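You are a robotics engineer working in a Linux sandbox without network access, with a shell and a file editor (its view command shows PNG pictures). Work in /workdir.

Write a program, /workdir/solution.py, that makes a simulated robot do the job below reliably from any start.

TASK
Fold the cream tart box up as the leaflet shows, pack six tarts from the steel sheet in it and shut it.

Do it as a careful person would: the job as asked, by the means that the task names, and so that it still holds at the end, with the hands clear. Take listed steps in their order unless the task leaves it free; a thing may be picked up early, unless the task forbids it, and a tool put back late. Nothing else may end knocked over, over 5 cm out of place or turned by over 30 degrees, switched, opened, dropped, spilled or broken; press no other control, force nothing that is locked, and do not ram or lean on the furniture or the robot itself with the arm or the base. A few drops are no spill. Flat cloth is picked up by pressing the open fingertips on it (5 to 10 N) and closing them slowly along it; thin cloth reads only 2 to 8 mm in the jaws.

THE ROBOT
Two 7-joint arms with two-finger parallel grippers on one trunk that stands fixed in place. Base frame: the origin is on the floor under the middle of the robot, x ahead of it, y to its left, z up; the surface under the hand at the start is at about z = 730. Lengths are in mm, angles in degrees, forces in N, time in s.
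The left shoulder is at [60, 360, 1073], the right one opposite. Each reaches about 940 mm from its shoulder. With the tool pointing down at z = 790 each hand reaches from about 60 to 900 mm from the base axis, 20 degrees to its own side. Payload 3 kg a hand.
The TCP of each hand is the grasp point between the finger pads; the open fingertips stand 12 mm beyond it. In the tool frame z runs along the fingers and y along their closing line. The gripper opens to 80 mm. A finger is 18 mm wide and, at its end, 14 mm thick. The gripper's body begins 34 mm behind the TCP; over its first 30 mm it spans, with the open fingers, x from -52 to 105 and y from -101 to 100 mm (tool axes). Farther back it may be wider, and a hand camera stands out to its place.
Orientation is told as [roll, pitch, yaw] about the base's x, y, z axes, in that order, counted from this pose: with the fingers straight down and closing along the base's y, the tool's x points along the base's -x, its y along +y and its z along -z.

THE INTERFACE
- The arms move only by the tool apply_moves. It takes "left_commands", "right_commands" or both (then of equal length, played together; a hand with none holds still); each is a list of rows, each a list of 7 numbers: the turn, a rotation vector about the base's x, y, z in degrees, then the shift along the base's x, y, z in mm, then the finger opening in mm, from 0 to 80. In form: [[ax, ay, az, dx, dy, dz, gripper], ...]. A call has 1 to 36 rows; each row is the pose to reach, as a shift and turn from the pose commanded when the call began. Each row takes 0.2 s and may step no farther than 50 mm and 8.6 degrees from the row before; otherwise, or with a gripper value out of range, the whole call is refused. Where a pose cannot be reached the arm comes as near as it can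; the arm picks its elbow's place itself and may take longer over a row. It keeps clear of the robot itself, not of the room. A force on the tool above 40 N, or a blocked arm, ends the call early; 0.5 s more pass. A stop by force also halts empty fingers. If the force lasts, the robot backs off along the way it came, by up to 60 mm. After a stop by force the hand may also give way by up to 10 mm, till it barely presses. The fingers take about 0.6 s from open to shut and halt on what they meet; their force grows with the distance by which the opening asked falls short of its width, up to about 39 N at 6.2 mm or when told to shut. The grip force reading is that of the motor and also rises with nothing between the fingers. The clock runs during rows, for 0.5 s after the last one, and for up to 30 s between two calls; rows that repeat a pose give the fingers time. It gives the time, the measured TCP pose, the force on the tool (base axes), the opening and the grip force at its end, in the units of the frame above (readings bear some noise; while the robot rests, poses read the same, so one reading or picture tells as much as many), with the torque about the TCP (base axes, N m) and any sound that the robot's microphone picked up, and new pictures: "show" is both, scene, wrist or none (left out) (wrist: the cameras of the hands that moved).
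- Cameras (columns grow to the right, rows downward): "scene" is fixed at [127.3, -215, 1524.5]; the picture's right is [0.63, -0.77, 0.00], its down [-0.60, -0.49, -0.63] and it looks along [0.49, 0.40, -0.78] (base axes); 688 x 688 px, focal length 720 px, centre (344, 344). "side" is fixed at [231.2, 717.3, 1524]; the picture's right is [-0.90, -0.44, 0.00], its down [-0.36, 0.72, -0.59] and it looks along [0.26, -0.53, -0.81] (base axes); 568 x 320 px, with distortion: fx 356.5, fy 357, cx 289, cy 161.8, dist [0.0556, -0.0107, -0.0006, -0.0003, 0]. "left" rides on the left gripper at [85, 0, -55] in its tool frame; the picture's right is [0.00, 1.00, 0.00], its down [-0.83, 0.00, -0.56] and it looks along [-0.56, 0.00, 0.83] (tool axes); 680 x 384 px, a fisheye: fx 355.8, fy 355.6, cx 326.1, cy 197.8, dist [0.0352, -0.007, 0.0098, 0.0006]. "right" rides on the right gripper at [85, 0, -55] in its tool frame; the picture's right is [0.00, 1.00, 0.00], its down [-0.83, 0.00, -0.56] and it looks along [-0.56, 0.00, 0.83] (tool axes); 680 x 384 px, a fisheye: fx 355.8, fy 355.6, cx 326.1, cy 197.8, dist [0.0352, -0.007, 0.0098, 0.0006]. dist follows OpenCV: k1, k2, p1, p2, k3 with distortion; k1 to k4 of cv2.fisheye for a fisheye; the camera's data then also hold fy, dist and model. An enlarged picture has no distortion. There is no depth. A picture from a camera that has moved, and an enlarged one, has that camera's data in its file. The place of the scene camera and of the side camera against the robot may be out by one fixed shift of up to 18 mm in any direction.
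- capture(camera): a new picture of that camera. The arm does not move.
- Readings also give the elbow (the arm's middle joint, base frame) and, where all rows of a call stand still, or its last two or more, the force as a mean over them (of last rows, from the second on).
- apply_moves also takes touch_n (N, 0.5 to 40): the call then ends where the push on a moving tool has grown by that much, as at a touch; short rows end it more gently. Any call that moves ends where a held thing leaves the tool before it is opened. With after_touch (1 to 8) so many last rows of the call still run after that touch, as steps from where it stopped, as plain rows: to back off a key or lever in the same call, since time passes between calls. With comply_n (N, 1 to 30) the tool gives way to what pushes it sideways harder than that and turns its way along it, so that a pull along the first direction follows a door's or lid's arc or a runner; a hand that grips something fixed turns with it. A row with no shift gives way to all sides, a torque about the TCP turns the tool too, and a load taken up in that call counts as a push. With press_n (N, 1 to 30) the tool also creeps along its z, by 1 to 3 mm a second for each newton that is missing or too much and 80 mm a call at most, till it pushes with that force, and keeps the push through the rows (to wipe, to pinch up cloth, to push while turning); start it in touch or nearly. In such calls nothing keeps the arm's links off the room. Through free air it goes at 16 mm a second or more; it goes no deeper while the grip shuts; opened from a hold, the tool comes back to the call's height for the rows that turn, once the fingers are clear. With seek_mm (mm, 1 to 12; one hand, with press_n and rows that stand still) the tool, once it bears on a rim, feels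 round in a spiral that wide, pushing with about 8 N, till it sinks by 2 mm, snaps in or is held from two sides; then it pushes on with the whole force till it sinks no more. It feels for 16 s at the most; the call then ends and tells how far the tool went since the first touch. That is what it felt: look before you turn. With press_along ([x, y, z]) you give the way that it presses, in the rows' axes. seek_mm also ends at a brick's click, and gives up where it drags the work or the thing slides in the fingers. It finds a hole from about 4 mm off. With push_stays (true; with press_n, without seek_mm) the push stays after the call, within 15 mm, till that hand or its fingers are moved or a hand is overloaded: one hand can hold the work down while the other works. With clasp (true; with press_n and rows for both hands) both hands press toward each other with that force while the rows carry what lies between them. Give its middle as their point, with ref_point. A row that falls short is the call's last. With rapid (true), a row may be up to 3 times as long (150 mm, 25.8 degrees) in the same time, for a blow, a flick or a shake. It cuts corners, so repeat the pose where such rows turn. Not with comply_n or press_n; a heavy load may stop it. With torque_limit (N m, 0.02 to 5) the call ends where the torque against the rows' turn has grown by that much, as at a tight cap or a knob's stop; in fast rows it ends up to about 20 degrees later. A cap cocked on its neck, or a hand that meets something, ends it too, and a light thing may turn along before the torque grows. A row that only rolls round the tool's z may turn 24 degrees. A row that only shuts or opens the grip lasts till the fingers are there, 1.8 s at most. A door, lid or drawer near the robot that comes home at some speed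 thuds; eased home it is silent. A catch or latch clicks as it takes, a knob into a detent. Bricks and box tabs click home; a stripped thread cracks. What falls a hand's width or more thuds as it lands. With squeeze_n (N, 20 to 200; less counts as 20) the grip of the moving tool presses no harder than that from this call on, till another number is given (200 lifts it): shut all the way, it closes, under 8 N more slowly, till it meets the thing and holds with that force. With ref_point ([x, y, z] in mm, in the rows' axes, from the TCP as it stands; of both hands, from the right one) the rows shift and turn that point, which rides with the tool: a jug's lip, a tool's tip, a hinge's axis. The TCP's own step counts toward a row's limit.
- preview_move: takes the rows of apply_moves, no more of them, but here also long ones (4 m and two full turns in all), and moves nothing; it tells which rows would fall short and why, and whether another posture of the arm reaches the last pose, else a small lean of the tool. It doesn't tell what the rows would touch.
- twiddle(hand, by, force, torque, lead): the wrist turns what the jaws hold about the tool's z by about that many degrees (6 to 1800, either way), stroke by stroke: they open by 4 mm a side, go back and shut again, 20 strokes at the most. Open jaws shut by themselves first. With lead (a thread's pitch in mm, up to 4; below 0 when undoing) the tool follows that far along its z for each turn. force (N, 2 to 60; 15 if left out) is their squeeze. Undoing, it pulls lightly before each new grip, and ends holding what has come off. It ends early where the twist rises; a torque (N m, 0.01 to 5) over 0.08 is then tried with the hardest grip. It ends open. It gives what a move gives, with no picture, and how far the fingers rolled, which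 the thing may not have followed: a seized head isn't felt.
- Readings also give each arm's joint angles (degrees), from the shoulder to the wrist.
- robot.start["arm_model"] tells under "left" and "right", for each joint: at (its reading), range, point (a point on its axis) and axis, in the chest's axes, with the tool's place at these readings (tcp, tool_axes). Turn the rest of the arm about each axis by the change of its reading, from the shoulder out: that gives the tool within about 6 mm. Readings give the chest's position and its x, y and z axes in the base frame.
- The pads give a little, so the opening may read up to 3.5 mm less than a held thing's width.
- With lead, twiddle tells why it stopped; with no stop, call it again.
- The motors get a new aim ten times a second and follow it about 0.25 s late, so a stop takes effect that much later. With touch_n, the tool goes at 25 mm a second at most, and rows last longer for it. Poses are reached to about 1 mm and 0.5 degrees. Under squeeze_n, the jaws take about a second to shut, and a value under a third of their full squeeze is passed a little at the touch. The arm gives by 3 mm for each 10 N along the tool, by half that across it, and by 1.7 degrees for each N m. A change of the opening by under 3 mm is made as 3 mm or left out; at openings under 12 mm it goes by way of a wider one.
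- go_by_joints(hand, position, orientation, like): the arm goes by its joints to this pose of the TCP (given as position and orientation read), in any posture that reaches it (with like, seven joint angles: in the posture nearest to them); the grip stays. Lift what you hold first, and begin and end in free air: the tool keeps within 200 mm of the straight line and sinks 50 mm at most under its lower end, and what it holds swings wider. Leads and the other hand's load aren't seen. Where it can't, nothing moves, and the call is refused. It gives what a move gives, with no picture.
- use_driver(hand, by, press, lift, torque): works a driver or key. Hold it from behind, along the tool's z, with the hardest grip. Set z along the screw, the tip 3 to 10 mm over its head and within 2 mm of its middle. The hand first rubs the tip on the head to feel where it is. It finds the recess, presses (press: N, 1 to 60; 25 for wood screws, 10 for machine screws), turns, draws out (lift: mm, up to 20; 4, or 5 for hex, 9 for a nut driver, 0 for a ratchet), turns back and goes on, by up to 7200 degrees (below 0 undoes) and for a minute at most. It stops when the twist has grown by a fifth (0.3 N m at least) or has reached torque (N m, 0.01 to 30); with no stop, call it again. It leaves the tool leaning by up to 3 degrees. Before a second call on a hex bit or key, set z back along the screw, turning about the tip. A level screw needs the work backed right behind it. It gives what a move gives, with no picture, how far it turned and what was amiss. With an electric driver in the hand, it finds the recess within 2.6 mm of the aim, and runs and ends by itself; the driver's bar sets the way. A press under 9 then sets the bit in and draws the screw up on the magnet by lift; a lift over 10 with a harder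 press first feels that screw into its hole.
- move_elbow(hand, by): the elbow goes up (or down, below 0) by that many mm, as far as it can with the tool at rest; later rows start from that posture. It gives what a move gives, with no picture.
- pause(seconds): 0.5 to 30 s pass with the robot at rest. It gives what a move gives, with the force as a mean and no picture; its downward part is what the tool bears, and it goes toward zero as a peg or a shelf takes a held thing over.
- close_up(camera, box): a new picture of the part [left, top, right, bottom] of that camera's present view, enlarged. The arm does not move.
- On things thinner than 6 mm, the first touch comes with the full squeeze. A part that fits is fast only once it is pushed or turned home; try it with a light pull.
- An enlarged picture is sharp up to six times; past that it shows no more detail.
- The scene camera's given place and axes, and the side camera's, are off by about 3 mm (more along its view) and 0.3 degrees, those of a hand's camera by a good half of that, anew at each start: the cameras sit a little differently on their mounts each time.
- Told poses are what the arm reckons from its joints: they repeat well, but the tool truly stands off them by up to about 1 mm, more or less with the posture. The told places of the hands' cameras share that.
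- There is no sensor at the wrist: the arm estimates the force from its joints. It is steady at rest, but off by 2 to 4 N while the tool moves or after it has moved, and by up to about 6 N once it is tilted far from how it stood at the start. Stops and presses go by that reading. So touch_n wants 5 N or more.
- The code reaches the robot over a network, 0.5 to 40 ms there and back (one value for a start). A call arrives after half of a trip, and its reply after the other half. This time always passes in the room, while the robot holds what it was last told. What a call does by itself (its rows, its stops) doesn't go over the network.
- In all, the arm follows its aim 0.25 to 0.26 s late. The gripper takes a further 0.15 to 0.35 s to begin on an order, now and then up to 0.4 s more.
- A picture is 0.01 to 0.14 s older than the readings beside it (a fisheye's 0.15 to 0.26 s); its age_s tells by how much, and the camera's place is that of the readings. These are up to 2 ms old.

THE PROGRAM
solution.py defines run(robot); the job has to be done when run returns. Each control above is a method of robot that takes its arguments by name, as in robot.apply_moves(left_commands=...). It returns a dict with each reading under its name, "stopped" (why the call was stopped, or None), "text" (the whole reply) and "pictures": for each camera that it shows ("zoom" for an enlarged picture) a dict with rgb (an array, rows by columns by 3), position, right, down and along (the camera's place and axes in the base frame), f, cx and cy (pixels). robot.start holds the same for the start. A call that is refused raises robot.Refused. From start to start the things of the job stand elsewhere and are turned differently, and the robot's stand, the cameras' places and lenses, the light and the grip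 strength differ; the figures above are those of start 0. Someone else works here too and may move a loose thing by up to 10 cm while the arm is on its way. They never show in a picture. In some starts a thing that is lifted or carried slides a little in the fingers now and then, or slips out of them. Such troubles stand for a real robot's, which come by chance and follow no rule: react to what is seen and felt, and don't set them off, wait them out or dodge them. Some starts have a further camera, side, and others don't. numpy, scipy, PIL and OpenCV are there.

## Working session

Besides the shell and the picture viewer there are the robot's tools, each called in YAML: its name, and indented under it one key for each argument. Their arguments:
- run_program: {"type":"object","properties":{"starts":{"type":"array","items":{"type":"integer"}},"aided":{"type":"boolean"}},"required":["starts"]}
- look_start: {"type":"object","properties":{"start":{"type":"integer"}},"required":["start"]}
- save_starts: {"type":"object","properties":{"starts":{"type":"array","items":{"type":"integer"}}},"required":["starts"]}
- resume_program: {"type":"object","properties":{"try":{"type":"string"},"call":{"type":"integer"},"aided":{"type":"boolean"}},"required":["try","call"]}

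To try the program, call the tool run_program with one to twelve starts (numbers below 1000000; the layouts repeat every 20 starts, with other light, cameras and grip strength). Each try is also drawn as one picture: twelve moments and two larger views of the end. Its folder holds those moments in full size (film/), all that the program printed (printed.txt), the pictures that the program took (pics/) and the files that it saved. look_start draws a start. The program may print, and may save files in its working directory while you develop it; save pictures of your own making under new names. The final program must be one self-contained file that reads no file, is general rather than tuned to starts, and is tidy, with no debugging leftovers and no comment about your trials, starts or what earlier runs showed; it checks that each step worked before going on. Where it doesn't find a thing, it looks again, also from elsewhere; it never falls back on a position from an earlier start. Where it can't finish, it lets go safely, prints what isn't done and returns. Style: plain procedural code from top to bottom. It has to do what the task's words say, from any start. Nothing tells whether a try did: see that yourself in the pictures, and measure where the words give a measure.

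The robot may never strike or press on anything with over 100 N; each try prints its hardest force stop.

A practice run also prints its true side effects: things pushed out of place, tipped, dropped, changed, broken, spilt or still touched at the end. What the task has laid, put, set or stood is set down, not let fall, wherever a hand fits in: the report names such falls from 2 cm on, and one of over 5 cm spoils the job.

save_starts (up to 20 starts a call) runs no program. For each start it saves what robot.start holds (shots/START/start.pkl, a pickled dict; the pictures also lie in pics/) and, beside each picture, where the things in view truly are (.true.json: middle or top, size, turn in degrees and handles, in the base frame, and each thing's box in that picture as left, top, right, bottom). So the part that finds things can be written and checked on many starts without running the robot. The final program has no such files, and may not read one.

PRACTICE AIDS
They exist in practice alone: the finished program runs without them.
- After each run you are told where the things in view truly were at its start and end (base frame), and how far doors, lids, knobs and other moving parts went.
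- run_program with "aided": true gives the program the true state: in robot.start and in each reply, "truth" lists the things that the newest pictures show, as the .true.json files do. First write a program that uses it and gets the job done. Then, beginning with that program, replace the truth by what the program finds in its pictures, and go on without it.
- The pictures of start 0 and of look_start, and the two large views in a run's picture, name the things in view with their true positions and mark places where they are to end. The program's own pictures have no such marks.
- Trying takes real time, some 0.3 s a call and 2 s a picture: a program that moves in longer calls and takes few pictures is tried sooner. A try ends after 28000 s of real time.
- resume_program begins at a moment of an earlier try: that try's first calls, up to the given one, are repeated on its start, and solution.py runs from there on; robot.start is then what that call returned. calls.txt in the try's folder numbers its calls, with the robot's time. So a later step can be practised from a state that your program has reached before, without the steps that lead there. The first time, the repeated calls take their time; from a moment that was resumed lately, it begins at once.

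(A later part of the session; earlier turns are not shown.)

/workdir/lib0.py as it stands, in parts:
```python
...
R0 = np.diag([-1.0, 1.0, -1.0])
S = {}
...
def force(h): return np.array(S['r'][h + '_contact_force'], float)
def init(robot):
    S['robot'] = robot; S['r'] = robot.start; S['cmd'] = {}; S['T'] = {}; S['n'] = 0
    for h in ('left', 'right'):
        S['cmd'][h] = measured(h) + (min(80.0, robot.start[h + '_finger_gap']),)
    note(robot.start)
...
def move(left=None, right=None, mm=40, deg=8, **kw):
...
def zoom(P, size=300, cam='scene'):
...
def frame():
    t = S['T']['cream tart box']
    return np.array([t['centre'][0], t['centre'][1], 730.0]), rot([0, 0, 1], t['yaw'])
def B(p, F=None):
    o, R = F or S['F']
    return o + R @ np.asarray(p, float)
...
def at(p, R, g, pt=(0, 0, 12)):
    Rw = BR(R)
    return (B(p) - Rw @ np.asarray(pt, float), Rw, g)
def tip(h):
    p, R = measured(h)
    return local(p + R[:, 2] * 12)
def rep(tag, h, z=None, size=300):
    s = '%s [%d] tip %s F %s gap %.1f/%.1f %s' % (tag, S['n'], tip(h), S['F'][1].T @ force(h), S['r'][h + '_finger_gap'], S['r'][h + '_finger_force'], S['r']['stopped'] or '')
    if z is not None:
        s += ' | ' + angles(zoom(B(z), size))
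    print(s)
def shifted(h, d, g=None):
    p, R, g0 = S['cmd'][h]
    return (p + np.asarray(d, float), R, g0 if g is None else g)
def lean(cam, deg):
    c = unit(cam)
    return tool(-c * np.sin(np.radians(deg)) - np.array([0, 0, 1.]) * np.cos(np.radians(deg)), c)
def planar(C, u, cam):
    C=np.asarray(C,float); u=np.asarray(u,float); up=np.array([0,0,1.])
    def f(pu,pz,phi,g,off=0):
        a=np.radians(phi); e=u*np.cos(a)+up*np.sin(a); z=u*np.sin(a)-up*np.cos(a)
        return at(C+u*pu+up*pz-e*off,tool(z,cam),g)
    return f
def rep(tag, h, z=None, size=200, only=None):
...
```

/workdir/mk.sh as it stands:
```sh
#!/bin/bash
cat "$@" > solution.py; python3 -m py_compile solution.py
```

run_program:
  starts: [8]
  aided: true

```text
start 8: the program ran to its end; ended at 51 s after 26 calls; force stops 0; side effects: none; picture: runs/013_start8/film.png
truly, at the start (base frame, mm): cream tart box middle [452.0, 268.0, 731.0], turned 6.0 degrees; tart middle [439.0, -108.0, 744.0], turned 159.0 degrees; cream tart box inside top [452.0, 270.0, 733.0], turned 6.0 degrees; tart middle [374.0, -27.0, 744.0], turned 84.0 degrees; tart middle [447.0, -34.0, 744.0], turned 134.0 degrees; tart middle [367.0, -101.0, 744.0], turned 109.0 degrees; tart middle [512.0, -115.0, 744.0], turned -151.0 degrees; tart middle [520.0, -42.0, 744.0], turned -176.0 degrees; steel sheet middle [443.0, -71.0, 734.0], turned -96.0 degrees; cream tart box back wall middle [441.0, 367.0, 731.0], turned to -0.0 degrees (shut 90.0, open 0.0); cream tart box right side middle [565.0, 281.0, 731.0], turned to 0.0 degrees (shut 90.0, open 0.0); cream tart box right back ear middle [554.0, 379.0, 731.0], turned to 0.0 degrees (shut 90.0, open 0.0); basket middle [505.0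, -325.0, 748.0], turned -90.0 degrees; cream tart box front wall middle [463.0, 170.0, 731.0], turned to -0.0 degrees (shut 90.0, open 0.0); cream tart box lid middle [431.0, 460.0, 731.0], turned to 0.0 degrees (shut 90.0, open 0.0); cream tart box left side middle [338.0, 256.0, 731.0], turned to 0.0 degrees (shut 90.0, open 0.0)
truly, at the end (base frame, mm): cream tart box middle [453.0, 269.0, 732.0], turned 6.0 degrees; tart middle [439.0, -108.0, 744.0], turned 159.0 degrees; cream tart box inside top [452.0, 270.0, 733.0], turned 6.0 degrees; tart middle [374.0, -27.0, 744.0], turned 84.0 degrees; tart middle [447.0, -34.0, 744.0], turned 134.0 degrees; tart middle [367.0, -101.0, 744.0], turned 109.0 degrees; tart middle [512.0, -115.0, 744.0], turned -151.0 degrees; tart middle [520.0, -42.0, 744.0], turned -176.0 degrees; cream tart box left side middle [339.0, 256.0, 732.0], turned to 0.1 degrees (shut 90.0, open 0.0); cream tart box left back ear middle [328.0, 354.0, 732.0], turned to 0.2 degrees (shut 90.0, open 0.0); cream tart box left front ear middle [350.0, 155.0, 732.0], turned to 0.0 degrees (shut 90.0, open 0.0); cream tart box front wall middle [463.0, 170.0, 732.0], turned to 0.0 degrees (shut 90.0, open 0.0); cream tart box back wall middle [442.0, 367.0, 732.0], turned to -0.0 degrees (shut 90.0, open 0.0); cream tart box wall top middle [466.0, 144.0, 732.0], turned to -0.0 degrees (shut 90.0, open 0.0); cream tart box inner wall middle [469.0, 119.0, 732.0], turned to -0.0 degrees (shut 90.0, open 0.0); cream tart box right side middle [566.0, 281.0, 732.0], turned to 0.0 degrees (shut 90.0, open 0.0)
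truly, parts that move: cream tart box back wall turns from 90 (shut) to 0 (open) degrees: -0 at the start, -0 to 0.1 on the way, -0 at the end; cream tart box right side turns from 90 (shut) to 0 (open) degrees: 0 at the start, 0 to 0 on the way, 0 at the end; cream tart box right back ear turns from 90 (shut) to 0 (open) degrees: 0 at the start, 0 to 0 on the way, 0 at the end; cream tart box front wall turns from 90 (shut) to 0 (open) degrees: -0 at the start, -0 to -0 on the way, 0 at the end; cream tart box lid turns from 90 (shut) to 0 (open) degrees: 0 at the start, 0 to 0 on the way, 0 at the end; cream tart box left side turns from 90 (shut) to 0 (open) degrees: 0 at the start, 0 to 0.2 on the way, 0.1 at the end; cream tart box right front ear turns from 90 (shut) to 0 (open) degrees: -0 at the start, -0 to -0 on the way, -0 at the end; cream tart box left back ear turns from 90 (shut) to 0 (open) degrees: 0 at the start, 0 to 0.2 on the way, 0.2 at the end
down [4] tip [-100.4   -0.6    1.9] F [-2.8 -1.1 17.8] T [ 3.8 -2.6  2.5] gap 79.2/0.1 
[1.1, 0.1, -83.8]
close [5] tip [-99.5  -1.    1.8] F [-1.8  0.7 16. ] T [ 2.6 -2.3  2.2] gap 76.0/5.2 
close [6] tip [-99.7  -1.1   1.7] F [-4.4 -1.6 16.5] T [ 0.7 -4.1  1.2] gap 75.1/10.3 
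th10 [7] tip [-98.4  -1.1   5.5] F [ 1.  -1.9  9.9] T [-1.3 -2.6  0.1] gap 71.1/0.0  | box=[451, 268, 731] y6 t0 
th20 [9] tip [-97.8  -1.4   9.4] F [-1.1  1.9  9.6] T [-0.1 -3.6  0.8] gap 70.6/0.0  | box=[451, 268, 731] y6 t0 
th30 [11] tip [-95.8  -1.1  13.5] F [-0.7 -2.  10.3] T [-0.  -3.1 -0.1] gap 66.8/0.1  | box=[450, 267, 731] y6 t0 
th40 [13] tip [-94.   -1.   17.3] F [-1.6 -2.6 10.1] T [-0.8 -2.2  1.2] gap 66.3/0.0  | box=[450, 267, 731] y6 t0 
th50 [15] tip [-91.   -0.8  20.3] F [-1.1 -1.8 12.9] T [-1.6 -1.1 -0.9] gap 61.9/0.2  | box=[450, 268, 731] y6 t0 
th60 [17] tip [-87.1  -1.   22.8] F [-1.1 -0.7 13.8] T [-0.3 -5.   1.8] gap 57.0/0.0  | box=[450, 268, 731] y6 t0 
th70 [19] tip [-84.6  -0.8  25.7] F [-4.  -1.5 13.5] T [-0.7 -1.   0. ] gap 56.1/0.1  | box=[450, 268, 731] y6 t0 
up [21] tip [-84.3  -0.   29.2] F [ 0.3  0.4 -0.9] T [-1.4  2.  -0.9] gap 54.4/0.1  | box=[451, 269, 732] y6 t0 
free [23] tip [-84.6  -0.4 108.9] F [ 0.7 -0.2 -0.4] T [1.9 1.8 1. ] gap 80.0/0.0  | box=[453, 269, 732] y6 t0 
20s [24] tip [-84.7  -0.4 108.8] F [ 0.2 -0.8 -1.4] T [2.1 1.6 2. ] gap 80.0/0.0  | box=[453, 269, 732] y6 t0
```

```bash
cd /workdir; cat > e2.py <<'EOF'
def run(robot):
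    init(robot); S['F']=frame()
    RL=lean([0,1,0],15); RR=lean([0,-1,0],0)
    move(left=[at([40,40,150],RL,0)],right=[at([-100,-200,200],RR,0)])
    move(left=[at([40,40,9],RL,0)],right=[at([-158,-45,40],RR,0)])
    move(right=[at([-158,-45,4],RR,0)],mm=10)
    move(left=[at([40,40,5.1-8],RL,0)],right=[at([-158,-45,0.4],RR,0)],mm=1.5)
    rep('L','left'); rep('R','right')
    def arc(th,r):
        t=np.radians(th)
        return at([-91.5-14-r*np.cos(t)-1.5*np.sin(t),-45,1.5-1.1*np.cos(t)+r*np.sin(t)],RR,0)
    move(right=[arc(0,42)],mm=1)
    rep('push','right')
    for th in (5,10,20,30,45):
        move(right=[arc(th,42)],mm=1.5)
        rep('th%d'%th,'right',[-100,0,0])
    move(right=[arc(55,38)],mm=3)
    rep('55','right',[-100,0,0])
    for th in (60,90,105,120,135):
        move(right=[arc(t,36) for t in range(50,th+1,5)]+[arc(th,36)]*2,mm=10)
        rep('th%d'%th,'right',[-100,0,0],200)
        move(right=[arc(t,36) for t in range(th,24,-10)],mm=10)
        rep('  free','right',[-100,0,0],200)
    S['r']=robot.pause(seconds=30)
    rep('  30s','right',[-100,0,0],200)
EOF
./mk.sh lib0.py e2.py
```

```text
(no output)
```

run_program:
  starts: [16]
  aided: true

```text
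start 16: the program ran to its end; ended at 63 s after 39 calls; force stops 0; side effects: tart box is still touched; picture: runs/014_start16/film.png
truly, at the start (base frame, mm): cream tart box middle [480.0, 106.0, 731.0], turned 11.0 degrees; tart middle [554.0, -132.0, 744.0], turned -18.0 degrees; cream tart box inside top [480.0, 107.0, 733.0], turned 11.0 degrees; tart middle [627.0, -136.0, 744.0], turned -68.0 degrees; tart middle [481.0, -128.0, 744.0], turned 32.0 degrees; tart middle [623.0, -210.0, 744.0], turned -93.0 degrees; tart middle [550.0, -206.0, 744.0], turned -43.0 degrees; tart middle [477.0, -202.0, 744.0], turned 7.0 degrees; cream tart box front wall middle [499.0, 8.0, 731.0], turned to -0.0 degrees (shut 90.0, open 0.0); cream tart box wall top middle [504.0, -17.0, 731.0], turned to -0.0 degrees (shut 90.0, open 0.0); cream tart box inner wall middle [509.0, -42.0, 731.0], turned to 0.0 degrees (shut 90.0, open 0.0); cream tart box left side middle [368.0, 84.0, 731.0], turned to 0.0 degrees (shut 90.0, open 0.0); cream tart box left front ear middle [387.0, -16.0, 731.0], turned to -0.0 degrees (shut 90.0, open 0.0); cream tart box right side middle [592.0, 127.0, 731.0], turned to 0.0 degrees (shut 90.0, open 0.0); cream tart box right front ear middle [611.0, 27.0, 731.0], turned to -0.0 degrees (shut 90.0, open 0.0); cream tart box back wall middle [462.0, 203.0, 731.0], turned to -0.0 degrees (shut 90.0, open 0.0)
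truly, at the end (base frame, mm): cream tart box middle [482.0, 106.0, 731.0], turned 11.0 degrees; tart middle [554.0, -132.0, 744.0], turned -18.0 degrees; cream tart box inside top [482.0, 107.0, 733.0], turned 11.0 degrees; tart middle [627.0, -136.0, 744.0], turned -68.0 degrees; tart middle [481.0, -128.0, 744.0], turned 32.0 degrees; tart middle [623.0, -210.0, 744.0], turned -93.0 degrees; tart middle [550.0, -206.0, 744.0], turned -43.0 degrees; tart middle [477.0, -202.0, 744.0], turned 7.0 degrees; cream tart box left side middle [370.0, 84.0, 732.0], turned to 0.5 degrees (shut 90.0, open 0.0); cream tart box back wall middle [463.0, 203.0, 731.0], turned to 0.1 degrees (shut 90.0, open 0.0); cream tart box left front ear middle [390.0, -16.0, 732.0], turned to -0.0 degrees (shut 90.0, open 0.0); cream tart box right side middle [594.0, 127.0, 732.0], turned to 0.1 degrees (shut 90.0, open 0.0); cream tart box right back ear middle [575.0, 224.0, 732.0], turned to 0.1 degrees (shut 90.0, open 0.0); cream tart box front wall middle [501.0, 8.0, 732.0], turned to -0.0 degrees (shut 90.0, open 0.0); cream tart box left back ear middle [351.0, 181.0, 732.0], turned to 0.1 degrees (shut 90.0, open 0.0); cream tart box wall top middle [506.0, -17.0, 732.0], turned to -0.0 degrees (shut 90.0, open 0.0)
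truly, parts that move: cream tart box front wall turns from 90 (shut) to 0 (open) degrees: -0 at the start, -0 to -0 on the way, -0 at the end; cream tart box wall top turns from 90 (shut) to 0 (open) degrees: -0 at the start, -0 to -0 on the way, -0 at the end; cream tart box inner wall turns from 90 (shut) to 0 (open) degrees: 0 at the start, 0 to 0 on the way, 0 at the end; cream tart box left side turns from 90 (shut) to 0 (open) degrees: 0 at the start, 0 to 6.1 on the way, 0.5 at the end; cream tart box left front ear turns from 90 (shut) to 0 (open) degrees: -0 at the start, -0 to -0 on the way, -0 at the end; cream tart box right side turns from 90 (shut) to 0 (open) degrees: 0 at the start, 0 to 0.1 on the way, 0.1 at the end; cream tart box right front ear turns from 90 (shut) to 0 (open) degrees: -0 at the start, -0 to -0 on the way, -0 at the end; cream tart box back wall turns from 90 (shut) to 0 (open) degrees: -0 at the start, -0 to 0.1 on the way, 0.1 at the end
 [4] tip [-158.5  -45.3    1. ] F [-0.8  0.7  2.7] T [-2.3 -4.1  0.3] gap 0.0/33.7 
push [5] tip [-149.  -45.    1.] F [-6.3 -0.7  6.4] T [-3.8 -4.8 -0.3] gap 0.0/33.1 
th5 [6] tip [-148.8  -45.1    4.3] F [-4.2 -0.   2.1] T [-5.7 -3.3 -1.3] gap 0.0/32.7  | box=[481, 106, 731] y11 t0 Lside=4 
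th10 [8] tip [-148.1  -45.2    7.4] F [-3.5 -0.9  1.3] T [-1.  -2.5 -0.7] gap 0.0/33.2  | box=[482, 106, 731] y11 t0 Lside=6 
th20 [10] tip [-145.3  -44.9   15.5] F [0.3 0.7 3. ] T [-2.5 -1.5 -1.8] gap 0.0/33.4  | box=[482, 106, 731] y11 t0 
th30 [12] tip [-142.7  -45.5   22.1] F [0.4 0.5 2.5] T [-2.7  1.  -1.6] gap 0.0/33.1  | box=[482, 106, 731] y11 t0 
th45 [14] tip [-136.8  -45.1   30.8] F [ 0.3 -0.8  1.7] T [-1.2 -1.8 -1.2] gap 0.0/33.2  | box=[482, 106, 731] y11 t0 
55 [16] tip [-129.2  -44.7   32.5] F [ 0.1 -1.1  3.2] T [-1.9 -2.7 -0.9] gap 0.0/32.9  | box=[482, 106, 731] y11 t0 
th60 [18] tip [-125.7  -44.7   32.3] F [-1.1 -0.7  2.7] T [-1.  -4.4 -0.4] gap 0.0/33.1  | box=[482, 106, 731] y11 t0 
  free [20] tip [-137.8  -45.5   18.9] F [1.  0.1 1.8] T [-1.5  0.3  1.4] gap 0.0/33.1  | box=[482, 106, 731] y11 t0 
RESYNC right [-16.6  -3.2  -4.6] None
th90 [22] tip [-123.9  -45.    32.9] F [ 0.1 -0.7  2.1] T [-1.5 -1.8 -0.8] gap 0.0/33.2  | box=[482, 106, 731] y11 t0 
RESYNC right [13.3  2.6 14.4] None
  free [24] tip [-123.9  -45.    32.9] F [ 0.2 -0.7  2.1] T [-1.4 -1.7 -0.6] gap 0.0/33.6  | box=[482, 106, 731] y11 t0 
RESYNC right [-25.4  -4.9  -3.4] None
th105 [26] tip [-123.6  -45.    33.2] F [-0.2  1.4  3.2] T [-3.9 -1.7 -0.5] gap 0.0/33.4  | box=[482, 106, 731] y11 t0 
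RESYNC right [14.9  3.  17.5] None
  free [28] tip [-123.6  -45.    33.2] F [-0.3  1.4  3.2] T [-3.9 -1.8 -0.5] gap 0.0/32.4  | box=[482, 106, 731] y11 t0 
RESYNC right [-33.6  -6.8  -0.5] None
th120 [30] tip [-123.1  -45.2   32.7] F [-2.2  1.4  2.9] T [-4.  -2.9  0. ] gap 0.0/33.0  | box=[482, 106, 731] y11 t0 
RESYNC right [14.   2.6 14.3] None
  free [32] tip [-123.2  -45.1   32.8] F [-2.1  1.4  2.9] T [-3.9 -2.7 -0.1] gap 0.0/33.4  | box=[482, 106, 731] y11 t0 
RESYNC right [-41.3  -8.1   5.5] None
th135 [34] tip [-123.1  -45.    33.2] F [-0.   0.9  2.8] T [-2.6 -1.9  0.8] gap 0.0/32.8  | box=[482, 106, 731] y11 t0 
RESYNC right [15.2  3.  17.5] None
  free [36] tip [-123.2  -45.    33.2] F [-0.   0.8  2.8] T [-2.5 -2.1  0.8] gap 0.0/33.0  | box=[482, 106, 731] y11 t0 
  30s [37] tip [-123.1  -45.    33.1] F [-0.1  0.8  2.8] T [-2.3 -2.1  0.9] gap 0.0/33.5  | box=[482, 106, 731] y11 t0
```

```bash
cd /workdir; cat $(ls -d runs/*|tail -1)/printed.txt | head -9 | cut -c1-200
```

```text
L [4] tip [40.5 39.8  4.7] F [-7.1  0.8 20.7] T [ 2.1 -1.7  1.1] gap 0.0/33.3 
R [4] tip [-158.5  -45.3    1. ] F [-0.8  0.7  2.7] T [-2.3 -4.1  0.3] gap 0.0/33.7 
push [5] tip [-149.  -45.    1.] F [-6.3 -0.7  6.4] T [-3.8 -4.8 -0.3] gap 0.0/33.1 
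th5 [6] tip [-148.8  -45.1    4.3] F [-4.2 -0.   2.1] T [-5.7 -3.3 -1.3] gap 0.0/32.7  | box=[481, 106, 731] y11 t0 Lside=4 
th10 [8] tip [-148.1  -45.2    7.4] F [-3.5 -0.9  1.3] T [-1.  -2.5 -0.7] gap 0.0/33.2  | box=[482, 106, 731] y11 t0 Lside=6 
th20 [10] tip [-145.3  -44.9   15.5] F [0.3 0.7 3. ] T [-2.5 -1.5 -1.8] gap 0.0/33.4  | box=[482, 106, 731] y11 t0 
th30 [12] tip [-142.7  -45.5   22.1] F [0.4 0.5 2.5] T [-2.7  1.  -1.6] gap 0.0/33.1  | box=[482, 106, 731] y11 t0 
th45 [14] tip [-136.8  -45.1   30.8] F [ 0.3 -0.8  1.7] T [-1.2 -1.8 -1.2] gap 0.0/33.2  | box=[482, 106, 731] y11 t0 
55 [16] tip [-129.2  -44.7   32.5] F [ 0.1 -1.1  3.2] T [-1.9 -2.7 -0.9] gap 0.0/32.9  | box=[482, 106, 731] y11 t0 
```

```bash
cd /workdir; cat > e4.py <<'EOF'
def run(robot):
    init(robot); S['F']=frame()
    h='left'
    f=planar([-91.5,0,0],[-1,0,0],[0,1,0])
    move(right=[(np.array([450,-350,1050.]),R0,80)])
    R=lean([0,1,0],0)
    for y,z in ((350,0),(0,2.9)):
        move(left=[at([0,y,60],R,0)]); move(left=[at([0,y,z+3],R,0)],mm=10); move(left=[at([0,y,z-6],R,0)],mm=1.5)
        for x in (4,8,12,8,4,0,-4,0):
            move(left=[at([x,y,z-6],R,0)],mm=1); print(x,tip(h),S['F'][1].T@force(h),end='; ')
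        print()
        move(left=[at([0,y,60],R,0)],mm=10)
    zoom(B([0,0,0])); S['F']=frame()
    press=11.5; phi=0.8
    move(left=[f(9,60,phi,80)])
    move(left=[f(9,6,phi,80)],mm=10)
    move(left=[f(9,3.5-press,phi,80)],mm=1.5)
    rep('down',h); print(S['r']['left_orientation'])
    for g in (74,70):
        move(left=[shifted(h,[0,0,0],g)]*4)
        rep('close',h)
    g0=S['r']['left_finger_gap']; a=g0+14-45; ua=9-g0/2-14
    def st(th,short):
        t=np.radians(th); bu,bz=a+45*np.cos(t),45*np.sin(t)
        phi=np.degrees(np.arctan2(bz,bu)); g=np.hypot(bu,bz)-14
        p=f(ua,2.9-press,phi+.8,g,-g/2-14)
        return (p[0],p[1],min(70,g-short))
    for ths in ((3,6),(10,14),(18,22),(26,30),(35,40),(45,50),(55,60),(65,70)):
        move(left=[st(th,3) for th in ths],mm=3,deg=2)
        rep('th%d'%ths[-1],h,[-100,0,0])
    move(left=[shifted(h,[0,0,12])],mm=2)
    rep('up',h,[-100,0,0],200)
    move(left=[shifted(h,[0,0,5],80)]*3+[shifted(h,[0,0,80],80)])
    rep('free',h,[-100,0,0],200)
    S['r']=robot.pause(seconds=20)
    rep('20s',h,[-100,0,0],200)
EOF
./mk.sh lib0.py e4.py
```

```text
(no output)
```

run_program:
  starts: [8]
  aided: true

```text
start 8: the program ran to its end; ended at 87 s after 53 calls; force stops 6, the hardest at 40 N; side effects: none; picture: runs/015_start8/film.png
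truly, at the start (base frame, mm): cream tart box middle [452.0, 268.0, 731.0], turned 6.0 degrees; tart middle [439.0, -108.0, 744.0], turned 159.0 degrees; cream tart box inside top [452.0, 270.0, 733.0], turned 6.0 degrees; tart middle [374.0, -27.0, 744.0], turned 84.0 degrees; tart middle [447.0, -34.0, 744.0], turned 134.0 degrees; tart middle [367.0, -101.0, 744.0], turned 109.0 degrees; tart middle [512.0, -115.0, 744.0], turned -151.0 degrees; tart middle [520.0, -42.0, 744.0], turned -176.0 degrees; steel sheet middle [443.0, -71.0, 734.0], turned -96.0 degrees; cream tart box back wall middle [441.0, 367.0, 731.0], turned to -0.0 degrees (shut 90.0, open 0.0); cream tart box right side middle [565.0, 281.0, 731.0], turned to 0.0 degrees (shut 90.0, open 0.0); cream tart box right back ear middle [554.0, 379.0, 731.0], turned to 0.0 degrees (shut 90.0, open 0.0); basket middle [505.0, -325.0, 748.0], turned -90.0 degrees; cream tart box front wall middle [463.0, 170.0, 731.0], turned to -0.0 degrees (shut 90.0, open 0.0); cream tart box lid middle [431.0, 460.0, 731.0], turned to 0.0 degrees (shut 90.0, open 0.0); cream tart box left side middle [338.0, 256.0, 731.0], turned to 0.0 degrees (shut 90.0, open 0.0)
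truly, at the end (base frame, mm): cream tart box middle [455.0, 268.0, 731.0], turned 7.0 degrees; tart middle [439.0, -108.0, 744.0], turned 159.0 degrees; cream tart box inside top [455.0, 270.0, 733.0], turned 7.0 degrees; tart middle [374.0, -27.0, 744.0], turned 84.0 degrees; tart middle [447.0, -34.0, 744.0], turned 134.0 degrees; tart middle [367.0, -101.0, 744.0], turned 109.0 degrees; tart middle [512.0, -115.0, 744.0], turned -151.0 degrees; tart middle [520.0, -42.0, 744.0], turned -176.0 degrees; cream tart box left side middle [342.0, 255.0, 732.0], turned to 0.3 degrees (shut 90.0, open 0.0); cream tart box left back ear middle [331.0, 353.0, 732.0], turned to 0.2 degrees (shut 90.0, open 0.0); cream tart box left front ear middle [354.0, 154.0, 732.0], turned to 0.0 degrees (shut 90.0, open 0.0); cream tart box back wall middle [444.0, 367.0, 732.0], turned to 0.0 degrees (shut 90.0, open 0.0); cream tart box front wall middle [467.0, 170.0, 732.0], turned to 0.1 degrees (shut 90.0, open 0.0); cream tart box wall top middle [470.0, 144.0, 732.0], turned to -0.0 degrees (shut 90.0, open 0.0); cream tart box inner wall middle [472.0, 119.0, 732.0], turned to -0.0 degrees (shut 90.0, open 0.0); cream tart box right side middle [569.0, 281.0, 732.0], turned to 0.1 degrees (shut 90.0, open 0.0)
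truly, parts that move: cream tart box back wall turns from 90 (shut) to 0 (open) degrees: -0 at the start, -0 to 0.1 on the way, 0 at the end; cream tart box right side turns from 90 (shut) to 0 (open) degrees: 0 at the start, 0 to 0.1 on the way, 0.1 at the end; cream tart box right back ear turns from 90 (shut) to 0 (open) degrees: 0 at the start, 0 to 0.1 on the way, 0.1 at the end; cream tart box front wall turns from 90 (shut) to 0 (open) degrees: -0 at the start, -0 to 0.1 on the way, 0.1 at the end; cream tart box lid turns from 90 (shut) to 0 (open) degrees: 0 at the start, 0 to 0 on the way, 0 at the end; cream tart box left side turns from 90 (shut) to 0 (open) degrees: 0 at the start, 0 to 0.3 on the way, 0.3 at the end; cream tart box right front ear turns from 90 (shut) to 0 (open) degrees: -0 at the start, -0 to -0 on the way, -0 at the end; cream tart box lid flap turns from 90 (shut) to 0 (open) degrees: 0 at the start, 0 to 0 on the way, 0 at the end
0.8  -0.2] [ 4.2 -0.5 12.6]; 
RESYNC left [-1.6 -0.2  5.9] stopped in row 4 (left hand): the force on the tool passed its limit at 40 N (the readings are from after the stop); the commanded pose is now the measured one
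4 [ 2.4 -0.   2.8] [-0.6 -0.5  2.4]; 8 [ 7.6 -0.2  2.8] [-6.8 -1.  18.9]; RESYNC left [-3.4 -0.5  5.9] stopped in row 3 (left hand): the force on the tool passed its limit at 40 N (the readings are from after the stop); the commanded pose is now the measured one
12 [ 8.6 -0.1  2.8] [0.8 0.  1. ]; 8 [ 8.5 -0.2  2.6] [-1.6  4.4 16.1]; 4 [ 7.5 -0.4  2.9] [ 5.2  3.1 14.8]; 0 [ 3.6 -1.   2.8] [ 5.4  1.2 13.6]; -4 [-0.9 -0.7  2.7] [ 5.9  0.8 15.2]; 0 [-0.9 -0.8  2.7] [-3.6 -1.2 17.7]; 
down [29] tip [-99.9  -0.7   1.4] F [-8.   0.7 29.4] T [-1.3 -8.8  3.4] gap 78.5/0.0 
[1.3, -0.3, -84.0]
RESYNC left [ 1.4 -0.4 10.2] stopped in row 2 (left hand): the force on the tool passed its limit at 40 N (the readings are from after the stop); the commanded pose is now the measured one
close [30] tip [-98.7  -0.6   2.2] F [ 1.  -2.2  1.5] T [ 0.6 -0.6  1.6] gap 74.4/0.7 stopped in row 2 (left hand): the force on the tool passed its limit a
close [31] tip [-98.9  -0.7   2.3] F [-1.6 -1.   3.7] T [-0.9 -2.3  2. ] gap 70.3/0.1 
th6 [32] tip [-97.3  -0.8   3.8] F [-2.3 -0.1 28.6] T [ 0.4 -9.7  1.4] gap 66.5/0.0  | box=[453, 268, 731] y6 t0 
th14 [34] tip [-96.9  -0.7   6.6] F [-3.8 -1.4 27.1] T [ 1.6 -8.6  0.2] gap 66.1/0.1  | box=[453, 268, 731] y6 t0 
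th22 [36] tip [-95.9  -0.9   9.6] F [-5.  -1.7 27.6] T [ 1.3 -9.4  0.2] gap 65.4/0.0  | box=[453, 268, 731] y6 t0 
th30 [38] tip [-94.8  -1.   12.3] F [-4.2 -0.7 24.8] T [-0.9 -9.  -0.8] gap 65.1/0.1  | box=[453, 268, 731] y6 t0 
th40 [40] tip [-91.4  -1.   15.8] F [-2.9 -1.7 25.8] T [ 1.6 -8.3 -0.6] gap 60.0/0.0  | box=[453, 268, 731] y6 t0 
th50 [42] tip [-89.3  -1.   19.6] F [-4.9 -1.8 28.1] T [-0.4 -6.3  1.1] gap 58.9/0.0  | box=[453, 268, 731] y6 t0 
th60 [44] tip [-85.2  -0.9  21.5] F [-1.6 -1.2 24.3] T [ 1.7 -3.9  0. ] gap 52.9/0.1  | box=[452, 268, 731] y6 t0 
th70 [46] tip [-82.3  -1.1  24.6] F [-6.1 -0.4 29.7] T [ 0.8 -3.2 -2.6] gap 51.6/0.0  | box=[452, 268, 731] y6 t0 
up [48] tip [-83.8   0.1  28.7] F [0.5 0.9 1.6] T [ 1.2 -1.1  0.3] gap 51.9/0.0  | box=[452, 268, 732] y6 t0 
free [50] tip [-84.    0.6 108.2] F [ 1.7 -1.8  1.2] T [ 2.7  2.5 -0.3] gap 80.0/0.0  | box=[455, 268, 731] y7 t0 
20s [51] tip [-84.    0.5 108.2] F [ 2.2 -2.   1.7] T [ 2.9  2.8 -1.1] gap 80.0/0.1  | box=[455, 268, 731] y7 t0
```

```bash
cd /workdir; cat $(ls -d runs/*|tail -1)/printed.txt | head -4 | cut -c1-600
```

```text
RESYNC left [ 0.4 -0.3  6. ] stopped in row 4 (left hand): the force on the tool passed its limit at 40 N (the readings are from after the stop); the commanded pose is now the measured one
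4 [  1.  350.   -0.2] [-10.6  -6.   20.8]; RESYNC left [-5.6  0.1  5.8] stopped in row 4 (left hand): the force on the tool passed its limit at 40 N (the readings are from after the stop); the commanded pose is now the measured one
8 [  2.4 350.6  -0.2] [-0.6 -1.   4.8]; RESYNC left [-5.6  0.3  5.7] stopped in row 9 (left hand): the force on the tool passed its limit at 40 N (the readings are from after the stop); the commanded pose is now the measured one
12 [  6.3 350.8  -0.3] [-0.6 -1.   1.2]; 8 [  8.  350.8  -0.4] [-4.6 -1.7 16.6]; 4 [  7.3 350.8  -0.1] [ 2.9 -1.6 14.2]; 0 [  6.1 350.8  -0.1] [11.7 -2.3 12.2]; -4 [  2.8 350.7  -0.2] [12.8 -1.1 10.9]; 0 [  3.1 350.8  -0.2] [ 4.2 -0.5 12.6]; 
```

```bash
cd /workdir; cat > e4.py <<'EOF'
def run(robot):
    init(robot); S['F']=frame()
    h='left'
    f=planar([-91.5,0,0],[-1,0,0],[0,1,0])
    move(right=[(np.array([450,-350,1050.]),R0,80)])
    g=76
    move(left=[f(14,60,-1.6,g)])
    move(left=[f(14,6,-1.6,g)],mm=10)
    move(left=[f(14,1.7,-1.6,g)],mm=1.5)
    rep('down',h); print(S['r']['left_orientation'])
    move(left=[f(5,1.7,-1.6,g)],mm=1.5)
    rep('push',h,[-100,0,0])
    press=8.5
    move(left=[f(5,2-press,-0.6,g)],mm=1.5)
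    rep('press',h); print(S['r']['left_orientation'])
    move(left=[shifted(h,[0,0,0],g-4.5)]*4)
    rep('close',h)
    g0=S['r']['left_finger_gap']; a=g0+14-45; ua=5-g0/2-14; gc=g-4.5
    def st(th):
        t=np.radians(th); bu,bz=a+45*np.cos(t),45*np.sin(t)
        phi=np.degrees(np.arctan2(bz,bu)); g=np.hypot(bu,bz)-14
        p=f(ua,2.9-press-1.4,phi-.6,g,-g/2-14)
        return (p[0],p[1],gc)
    for ths in ((3,6),(10,14),(18,22),(26,30),(33,36),(39,42),(45,48),(51,54),(57,60)):
        move(left=[st(th) for th in ths],mm=3,deg=2)
        rep('th%d'%ths[-1],h,[-100,0,0])
        if S['r']['left_finger_force']<7.5:
            gc-=3.1
            move(left=[shifted(h,[0,0,0],gc)]*2); rep('  close',h)
    move(left=[shifted(h,[0,0,10])],mm=2)
    rep('up',h,[-100,0,0],200)
    move(left=[shifted(h,[0,0,5],80)]*3+[shifted(h,[0,0,80],80)])
    rep('free',h,[-100,0,0],200)
    S['r']=robot.pause(seconds=20)
    rep('20s',h,[-100,0,0],200)
EOF
./mk.sh lib0.py e4.py
```

```text
(no output)
```

run_program:
  starts: [8]
  aided: true

```text
start 8: the program ran to its end; ended at 54 s after 39 calls; force stops 0; side effects: none; picture: runs/016_start8/film.png
truly, at the start (base frame, mm): cream tart box middle [452.0, 268.0, 731.0], turned 6.0 degrees; tart middle [439.0, -108.0, 744.0], turned 159.0 degrees; cream tart box inside top [452.0, 270.0, 733.0], turned 6.0 degrees; tart middle [374.0, -27.0, 744.0], turned 84.0 degrees; tart middle [447.0, -34.0, 744.0], turned 134.0 degrees; tart middle [367.0, -101.0, 744.0], turned 109.0 degrees; tart middle [512.0, -115.0, 744.0], turned -151.0 degrees; tart middle [520.0, -42.0, 744.0], turned -176.0 degrees; steel sheet middle [443.0, -71.0, 734.0], turned -96.0 degrees; cream tart box back wall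 middle [441.0, 367.0, 731.0], turned to -0.0 degrees (shut 90.0, open 0.0); cream tart box right side middle [565.0, 281.0, 731.0], turned to 0.0 degrees (shut 90.0, open 0.0); cream tart box right back ear middle [554.0, 379.0, 731.0], turned to 0.0 degrees (shut 90.0, open 0.0); basket middle [505.0, -325.0, 748.0], turned -90.0 degrees; cream tart box front wall middle [463.0, 170.0, 731.0], turned to -0.0 degrees (shut 90.0, open 0.0); cream tart box lid middle [431.0, 460.0, 731.0], turned to 0.0 degrees (shut 90.0, open 0.0); cream tart box left side middle [338.0, 256.0, 731.0], turned to 0.0 degrees (shut 90.0, open 0.0)
truly, at the end (base frame, mm): cream tart box middle [451.0, 268.0, 731.0], turned 7.0 degrees; tart middle [439.0, -108.0, 744.0], turned 159.0 degrees; cream tart box inside top [450.0, 270.0, 733.0], turned 7.0 degrees; tart middle [374.0, -27.0, 744.0], turned 84.0 degrees; tart middle [447.0, -34.0, 744.0], turned 134.0 degrees; tart middle [367.0, -101.0, 744.0], turned 109.0 degrees; tart middle [512.0, -115.0, 744.0], turned -151.0 degrees; tart middle [520.0, -42.0, 744.0], turned -176.0 degrees; cream tart box left side middle [337.0, 255.0, 732.0], turned to 0.1 degrees (shut 90.0, open 0.0); cream tart box left back ear middle [326.0, 353.0, 732.0], turned to 0.1 degrees (shut 90.0, open 0.0); cream tart box left front ear middle [349.0, 154.0, 732.0], turned to 0.0 degrees (shut 90.0, open 0.0); cream tart box back wall middle [439.0, 367.0, 731.0], turned to 0.0 degrees (shut 90.0, open 0.0); cream tart box front wall middle [462.0, 169.0, 732.0], turned to 0.0 degrees (shut 90.0, open 0.0); cream tart box wall top middle [465.0, 144.0, 732.0], turned to -0.0 degrees (shut 90.0, open 0.0); cream tart box inner wall middle [468.0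, 118.0, 732.0], turned to -0.0 degrees (shut 90.0, open 0.0); cream tart box right side middle [564.0, 281.0, 732.0], turned to 0.0 degrees (shut 90.0, open 0.0)
truly, parts that move: cream tart box back wall turns from 90 (shut) to 0 (open) degrees: -0 at the start, -0 to 0.1 on the way, 0 at the end; cream tart box right side turns from 90 (shut) to 0 (open) degrees: 0 at the start, 0 to 0 on the way, 0 at the end; cream tart box right back ear turns from 90 (shut) to 0 (open) degrees: 0 at the start, 0 to 0 on the way, 0 at the end; cream tart box front wall turns from 90 (shut) to 0 (open) degrees: -0 at the start, -0 to -0 on the way, 0 at the end; cream tart box lid turns from 90 (shut) to 0 (open) degrees: 0 at the start, 0 to 0 on the way, 0 at the end; cream tart box left side turns from 90 (shut) to 0 (open) degrees: 0 at the start, 0 to 10.6 on the way, 0.1 at the end; cream tart box right front ear turns from 90 (shut) to 0 (open) degrees: -0 at the start, -0 to -0 on the way, -0 at the end; cream tart box left back ear turns from 90 (shut) to 0 (open) degrees: 0 at the start, 0 to 0.1 on the way, 0.1 at the end
down [4] tip [-105.4   -0.3    1.9] F [ 0.1 -0.8  1.7] T [0.3 1.3 2.5] gap 76.0/0.0 
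[1.7, -0.1, -84.1]
push [5] tip [-96.7  -0.3   1.9] F [0.  0.1 0.7] T [0.2 1.1 1.6] gap 76.0/0.0  | box=[454, 269, 731] y7 t0 
press [7] tip [-96.4  -0.3   1.4] F [-6.   3.8 23.4] T [ 0.5 -4.2  1.3] gap 75.8/0.0 
[1.6, -0.1, -84.0]
close [8] tip [-96.2  -0.4   1.4] F [-5.3  3.9 24.8] T [-0.1 -1.8  1.3] gap 75.5/10.6 
th6 [9] tip [-95.8  -0.7   2.7] F [-6.9  3.2 20.7] T [-0.7 -7.8  1.5] gap 75.1/10.0  | box=[455, 268, 731] y7 t0 Lside=3 
th14 [11] tip [-95.3  -0.9   5.7] F [-6.6  0.6 17.9] T [-2.6 -9.7  0.9] gap 74.7/8.9  | box=[455, 268, 731] y7 t0 Lside=10 
th22 [13] tip [-93.6  -1.    8.8] F [-2.9  0.  18.4] T [-0.9 -6.8  0.1] gap 70.5/0.1  | box=[455, 268, 731] y7 t0 
  close [15] tip [-92.4  -1.2   8.4] F [ 0.1  0.2 18.6] T [-0.3 -7.8  0.1] gap 67.0/0.0 
th30 [16] tip [-91.3  -0.9  11.6] F [-2.6  1.1 15.9] T [ 0.5 -6.4  1.3] gap 66.1/0.1  | box=[454, 268, 731] y7 t0 
  close [18] tip [-91.3  -0.9  11.6] F [-2.6  0.9 16. ] T [ 0.5 -6.4  1.3] gap 66.1/0.1 
th36 [19] tip [-90.7  -0.9  13.8] F [-3.1 -0.4 17.8] T [ 2.  -6.7 -0.1] gap 65.8/0.1  | box=[454, 268, 731] y7 t0 
  close [21] tip [-89.3  -1.2  13.4] F [-0.7  0.2 16. ] T [-1.1 -6.7  2. ] gap 61.0/0.0 
th42 [22] tip [-88.5  -1.2  15.6] F [-1.8  0.8 19.1] T [-1.  -4.3  0.1] gap 60.3/0.1  | box=[453, 268, 731] y7 t0 
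  close [24] tip [-88.6  -1.2  15.6] F [-1.7  0.9 18.2] T [-1.2 -4.3  0.2] gap 60.4/0.1 
th48 [25] tip [-87.5  -1.2  17.9] F [-3.8 -0.1 18.8] T [ 0.8 -6.2  1.1] gap 60.1/0.0  | box=[453, 268, 731] y7 t0 
  close [27] tip [-86.1  -1.2  17.3] F [-0.3 -0.3 13.9] T [ 1.  -4.5  0.5] gap 55.4/0.2 
th54 [28] tip [-85.2  -1.4  18.9] F [-2.4  0.4 17.9] T [-1.7 -6.3  1.4] gap 54.6/0.0  | box=[452, 268, 731] y7 t0 
  close [30] tip [-85.2  -1.3  18.9] F [-2.1  0.7 17.6] T [-2.  -6.2  1.5] gap 54.6/0.0 
th60 [31] tip [-83.6  -1.3  20.7] F [-3.9 -1.2 18.8] T [ 1.  -1.7  1.5] gap 53.7/0.0  | box=[452, 268, 731] y7 t0 
  close [33] tip [-82.3  -1.   20.2] F [ 0.4 -2.7 15.3] T [-0.3 -2.7 -1.6] gap 48.4/0.1 
up [34] tip [-84.6  -0.3  25.5] F [ 0.4 -2.4  1.6] T [ 1.5 -0.6 -2.4] gap 49.8/0.1  | box=[451, 268, 731] y7 t0 
free [36] tip [-84.9   0.1 105. ] F [-0.4 -2.5  0.7] T [ 2.3 -1.  -1.7] gap 79.8/0.0  | box=[451, 268, 731] y7 t0 
20s [37] tip [-85.   -0.4 105.4] F [ 0.6 -1.7  2. ] T [ 1.8 -1.   0. ] gap 79.8/0.0  | box=[451, 268, 731] y7 t0
```

```bash
cd /workdir; cat $(ls -d runs/*|tail -1)/printed.txt | head -10 | cut -c1-200
```

```text
down [4] tip [-105.4   -0.3    1.9] F [ 0.1 -0.8  1.7] T [0.3 1.3 2.5] gap 76.0/0.0 
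[1.7, -0.1, -84.1]
push [5] tip [-96.7  -0.3   1.9] F [0.  0.1 0.7] T [0.2 1.1 1.6] gap 76.0/0.0  | box=[454, 269, 731] y7 t0 
press [7] tip [-96.4  -0.3   1.4] F [-6.   3.8 23.4] T [ 0.5 -4.2  1.3] gap 75.8/0.0 
[1.6, -0.1, -84.0]
close [8] tip [-96.2  -0.4   1.4] F [-5.3  3.9 24.8] T [-0.1 -1.8  1.3] gap 75.5/10.6 
th6 [9] tip [-95.8  -0.7   2.7] F [-6.9  3.2 20.7] T [-0.7 -7.8  1.5] gap 75.1/10.0  | box=[455, 268, 731] y7 t0 Lside=3 
th14 [11] tip [-95.3  -0.9   5.7] F [-6.6  0.6 17.9] T [-2.6 -9.7  0.9] gap 74.7/8.9  | box=[455, 268, 731] y7 t0 Lside=10 
th22 [13] tip [-93.6  -1.    8.8] F [-2.9  0.  18.4] T [-0.9 -6.8  0.1] gap 70.5/0.1  | box=[455, 268, 731] y7 t0 
  close [15] tip [-92.4  -1.2   8.4] F [ 0.1  0.2 18.6] T [-0.3 -7.8  0.1] gap 67.0/0.0 
```

```bash
cd /workdir; cat > e5.py <<'EOF'
def run(robot):
    init(robot); S['F']=frame()
    h='left'
    move(right=[(np.array([450,-350,1050.]),R0,80)])
    R=lean([0,1,0],0); z=2.9
    move(left=[at([0,40,60],R,0)]); move(left=[at([0,40,z+3],R,0)],mm=10); move(left=[at([0,40,z-4],R,0)],mm=1.5)
    for x in (-10,-20,-36):
        move(left=[at([x,40,z-4],R,0)],mm=2); rep('drag',h,[0,0,0])
    move(left=[at([x,40,80],R,0)],mm=10)
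    zoom(B([0,0,0])); S['F']=frame()
    f=planar([-91.5,0,0],[-1,0,0],[0,1,0])
    def pose(th,r,g):
        t=np.radians(th)
        return f(r*np.cos(t),1.5+r*np.sin(t),th-90,g)
    move(left=[f(100,100,-45,80)])
    move(left=[pose(45,70,80)],mm=10)
    move(left=[pose(45,22,80)],mm=4)
    rep('in',h,[-100,0,0]); print(S['r']['left_joint angles'])
    for g in (60,40,20,0):
        move(left=[pose(45,22,g)]*4)
        rep('g%d'%g,h,[-100,0,0])
    for th in (55,65,75,90,105,115):
        move(left=[pose(th,22,0)],mm=3,deg=3)
        rep('th%d'%th,h,[-100,0,0])
    move(left=[pose(115,22,60)]*4)
    move(left=[shifted(h,[0,0,80])],mm=10)
    rep('free',h,[-100,0,0],200)
    S['r']=robot.pause(seconds=20)
    rep('20s',h,[-100,0,0],200)
EOF
./mk.sh lib0.py e5.py
```

```text
(no output)
```

run_program:
  starts: [6]
  aided: true

```text
start 6: the program ran to its end; ended at 67 s after 41 calls; force stops 0; side effects: none; picture: runs/017_start6/film.png
truly, at the start (base frame, mm): cream tart box middle [495.0, 252.0, 731.0], turned 2.0 degrees; tart middle [569.0, -103.0, 744.0], turned -48.0 degrees; cream tart box inside top [495.0, 253.0, 733.0], turned 2.0 degrees; tart middle [506.0, -19.0, 744.0], turned 27.0 degrees; tart middle [579.0, -29.0, 744.0], turned -23.0 degrees; tart middle [651.0, -39.0, 744.0], turned -73.0 degrees; tart middle [496.0, -93.0, 744.0], turned 2.0 degrees; tart middle [641.0, -113.0, 744.0], turned -98.0 degrees; steel sheet middle [574.0, -66.0, 734.0], turned 82.0 degrees; cream tart box right back ear middle [605.0, 354.0, 731.0], turned to 0.0 degrees (shut 90.0, open 0.0); cream tart box back wall middle [491.0, 351.0, 731.0], turned to -0.0 degrees (shut 90.0, open 0.0); cream tart box right lid wing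 middle [592.0, 451.0, 731.0], turned to 0.0 degrees (shut 90.0, open 0.0); basket middle [555.0, -325.0, 748.0], turned -90.0 degrees; cream tart box right side middle [609.0, 256.0, 731.0], turned to 0.0 degrees (shut 90.0, open 0.0); cream tart box lid middle [488.0, 445.0, 731.0], turned to 0.0 degrees (shut 90.0, open 0.0); leaflet middle [848.0, 227.0, 863.0], turned -92.0 degrees
truly, at the end (base frame, mm): cream tart box middle [485.0, 253.0, 731.0], turned 3.0 degrees; tart middle [569.0, -103.0, 744.0], turned -48.0 degrees; cream tart box inside top [485.0, 254.0, 733.0], turned 3.0 degrees; tart middle [506.0, -19.0, 744.0], turned 27.0 degrees; tart middle [579.0, -29.0, 744.0], turned -23.0 degrees; tart middle [651.0, -39.0, 744.0], turned -73.0 degrees; tart middle [496.0, -93.0, 744.0], turned 2.0 degrees; tart middle [641.0, -113.0, 744.0], turned -98.0 degrees; cream tart box left side middle [371.0, 247.0, 732.0], turned to 0.3 degrees (shut 90.0, open 0.0); cream tart box left back ear middle [366.0, 345.0, 732.0], turned to 0.1 degrees (shut 90.0, open 0.0); cream tart box left front ear middle [376.0, 145.0, 732.0], turned to -0.0 degrees (shut 90.0, open 0.0); cream tart box front wall middle [490.0, 153.0, 732.0], turned to 0.1 degrees (shut 90.0, open 0.0); cream tart box back wall middle [480.0, 352.0, 731.0], turned to -0.0 degrees (shut 90.0, open 0.0); cream tart box wall top middle [491.0, 127.0, 732.0], turned to -0.0 degrees (shut 90.0, open 0.0); cream tart box inner wall middle [492.0, 102.0, 732.0], turned to -0.0 degrees (shut 90.0, open 0.0); cream tart box left lid wing middle [371.0, 443.0, 732.0], turned to 0.1 degrees (shut 90.0, open 0.0)
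truly, parts that move: cream tart box right back ear turns from 90 (shut) to 0 (open) degrees: 0 at the start, 0 to 0.1 on the way, 0.1 at the end; cream tart box back wall turns from 90 (shut) to 0 (open) degrees: -0 at the start, -0 to 0.1 on the way, -0 at the end; cream tart box right lid wing turns from 90 (shut) to 0 (open) degrees: 0 at the start, 0 to 0 on the way, 0 at the end; cream tart box right side turns from 90 (shut) to 0 (open) degrees: 0 at the start, 0 to 0.1 on the way, 0.1 at the end; cream tart box lid turns from 90 (shut) to 0 (open) degrees: 0 at the start, -0.1 to 0 on the way, -0 at the end; cream tart box lid flap turns from 90 (shut) to 0 (open) degrees: 0 at the start, 0 to 0 on the way, 0 at the end; cream tart box left side turns from 90 (shut) to 0 (open) degrees: 0 at the start, 0 to 0.3 on the way, 0.3 at the end; cream tart box left back ear turns from 90 (shut) to 0 (open) degrees: 0 at the start, 0 to 0.1 on the way, 0.1 at the end
drag [5] tip [-6.6 39.5  3.4] F [4.3 1.  9.5] T [1.1 0.2 0.4] gap 0.0/17.1  | box=[488, 251, 731] y2 t0 
drag [7] tip [-16.6  39.2   3.5] F [ 4.   1.1 11.2] T [ 0.4 -0.8  0.3] gap 0.0/17.2  | box=[479, 250, 731] y2 t0 
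drag [9] tip [-32.5  39.    3.5] F [ 4.8  0.8 11.2] T [0.2 0.8 1.6] gap 0.0/17.8  | box=[463, 250, 731] y2 t0 
RESYNC left [41.9 10.5 -3.3] None
in [15] tip [-107.     0.    16.7] F [-0.3  0.7  0.1] T [-0.5  1.5  1.4] gap 79.4/0.1  | box=[462, 250, 731] y2 t0 
[-6.9, 19.7, 30.7, 167.1, -149.4, 53.1, 81.0]
g60 [17] tip [-107.1   -0.1   16.7] F [-0.2  0.7  0. ] T [-0.5  1.6  1.4] gap 59.5/0.3  | box=[464, 250, 732] y2 t0 
g40 [19] tip [-107.4   -0.1   16.8] F [-1.8  0.4 -0.1] T [-0.6  1.   1. ] gap 39.9/0.0  | box=[475, 251, 733] y2 t1 
g20 [21] tip [-107.3   -0.4   17. ] F [-2.9  1.  -0.8] T [-0.6  0.7  0.5] gap 20.3/0.8  | box=[485, 253, 732] y3 t0 
g0 [23] tip [-107.3   -0.4   16.9] F [-0.5 -0.4  0.2] T [-0.5  0.7  1.1] gap 0.0/16.0  | box=[485, 253, 732] y3 t0 
th55 [25] tip [-103.3   -0.2   19.3] F [0.1 0.3 0.8] T [-0.   2.3  1. ] gap 0.0/16.4  | box=[485, 253, 732] y3 t0 
th65 [27] tip [-100.2    0.    20.9] F [-0.5 -0.8 -0.4] T [1.5 1.  2.7] gap 0.0/16.5  | box=[485, 253, 732] y3 t0 
th75 [29] tip [-97.4  -0.5  22.2] F [-0.8  0.1  0.1] T [-0.5  0.8  0.6] gap 0.0/16.7  | box=[485, 253, 732] y3 t0 
th90 [31] tip [-91.   -0.2  22.7] F [-0.9 -0.5  0. ] T [ 0.4 -1.8  1.2] gap 0.0/16.5  | box=[485, 253, 732] y3 t0 
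th105 [33] tip [-85.7  -0.1  22. ] F [ 0.   0.8 -0.8] T [-0.8 -0.4  0.8] gap 0.0/17.1  | box=[485, 253, 732] y3 t0 
th115 [35] tip [-82.6  -0.8  22. ] F [ 0.4  0.3 -1. ] T [0.7 0.6 1.1] gap 0.0/16.0  | box=[485, 253, 732] y3 t0 
free [38] tip [-81.7  -0.4 100.9] F [ 0.9  0.5 -1.5] T [-0.1  0.9  0.2] gap 60.2/0.0  | box=[485, 253, 731] y3 t0 
20s [39] tip [-81.8  -0.6 100.9] F [ 0.8  0.3 -1.4] T [ 0.1  0.7 -0.1] gap 60.2/0.1  | box=[485, 253, 731] y3 t0
```

```bash
cd /workdir; cat $(ls -d runs/*|tail -1)/printed.txt | head -7 | cut -c1-200
```

```text
drag [5] tip [-6.6 39.5  3.4] F [4.3 1.  9.5] T [1.1 0.2 0.4] gap 0.0/17.1  | box=[488, 251, 731] y2 t0 
drag [7] tip [-16.6  39.2   3.5] F [ 4.   1.1 11.2] T [ 0.4 -0.8  0.3] gap 0.0/17.2  | box=[479, 250, 731] y2 t0 
drag [9] tip [-32.5  39.    3.5] F [ 4.8  0.8 11.2] T [0.2 0.8 1.6] gap 0.0/17.8  | box=[463, 250, 731] y2 t0 
RESYNC left [41.9 10.5 -3.3] None
in [15] tip [-107.     0.    16.7] F [-0.3  0.7  0.1] T [-0.5  1.5  1.4] gap 79.4/0.1  | box=[462, 250, 731] y2 t0 
[-6.9, 19.7, 30.7, 167.1, -149.4, 53.1, 81.0]
g60 [17] tip [-107.1   -0.1   16.7] F [-0.2  0.7  0. ] T [-0.5  1.6  1.4] gap 59.5/0.3  | box=[464, 250, 732] y2 t0 
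```

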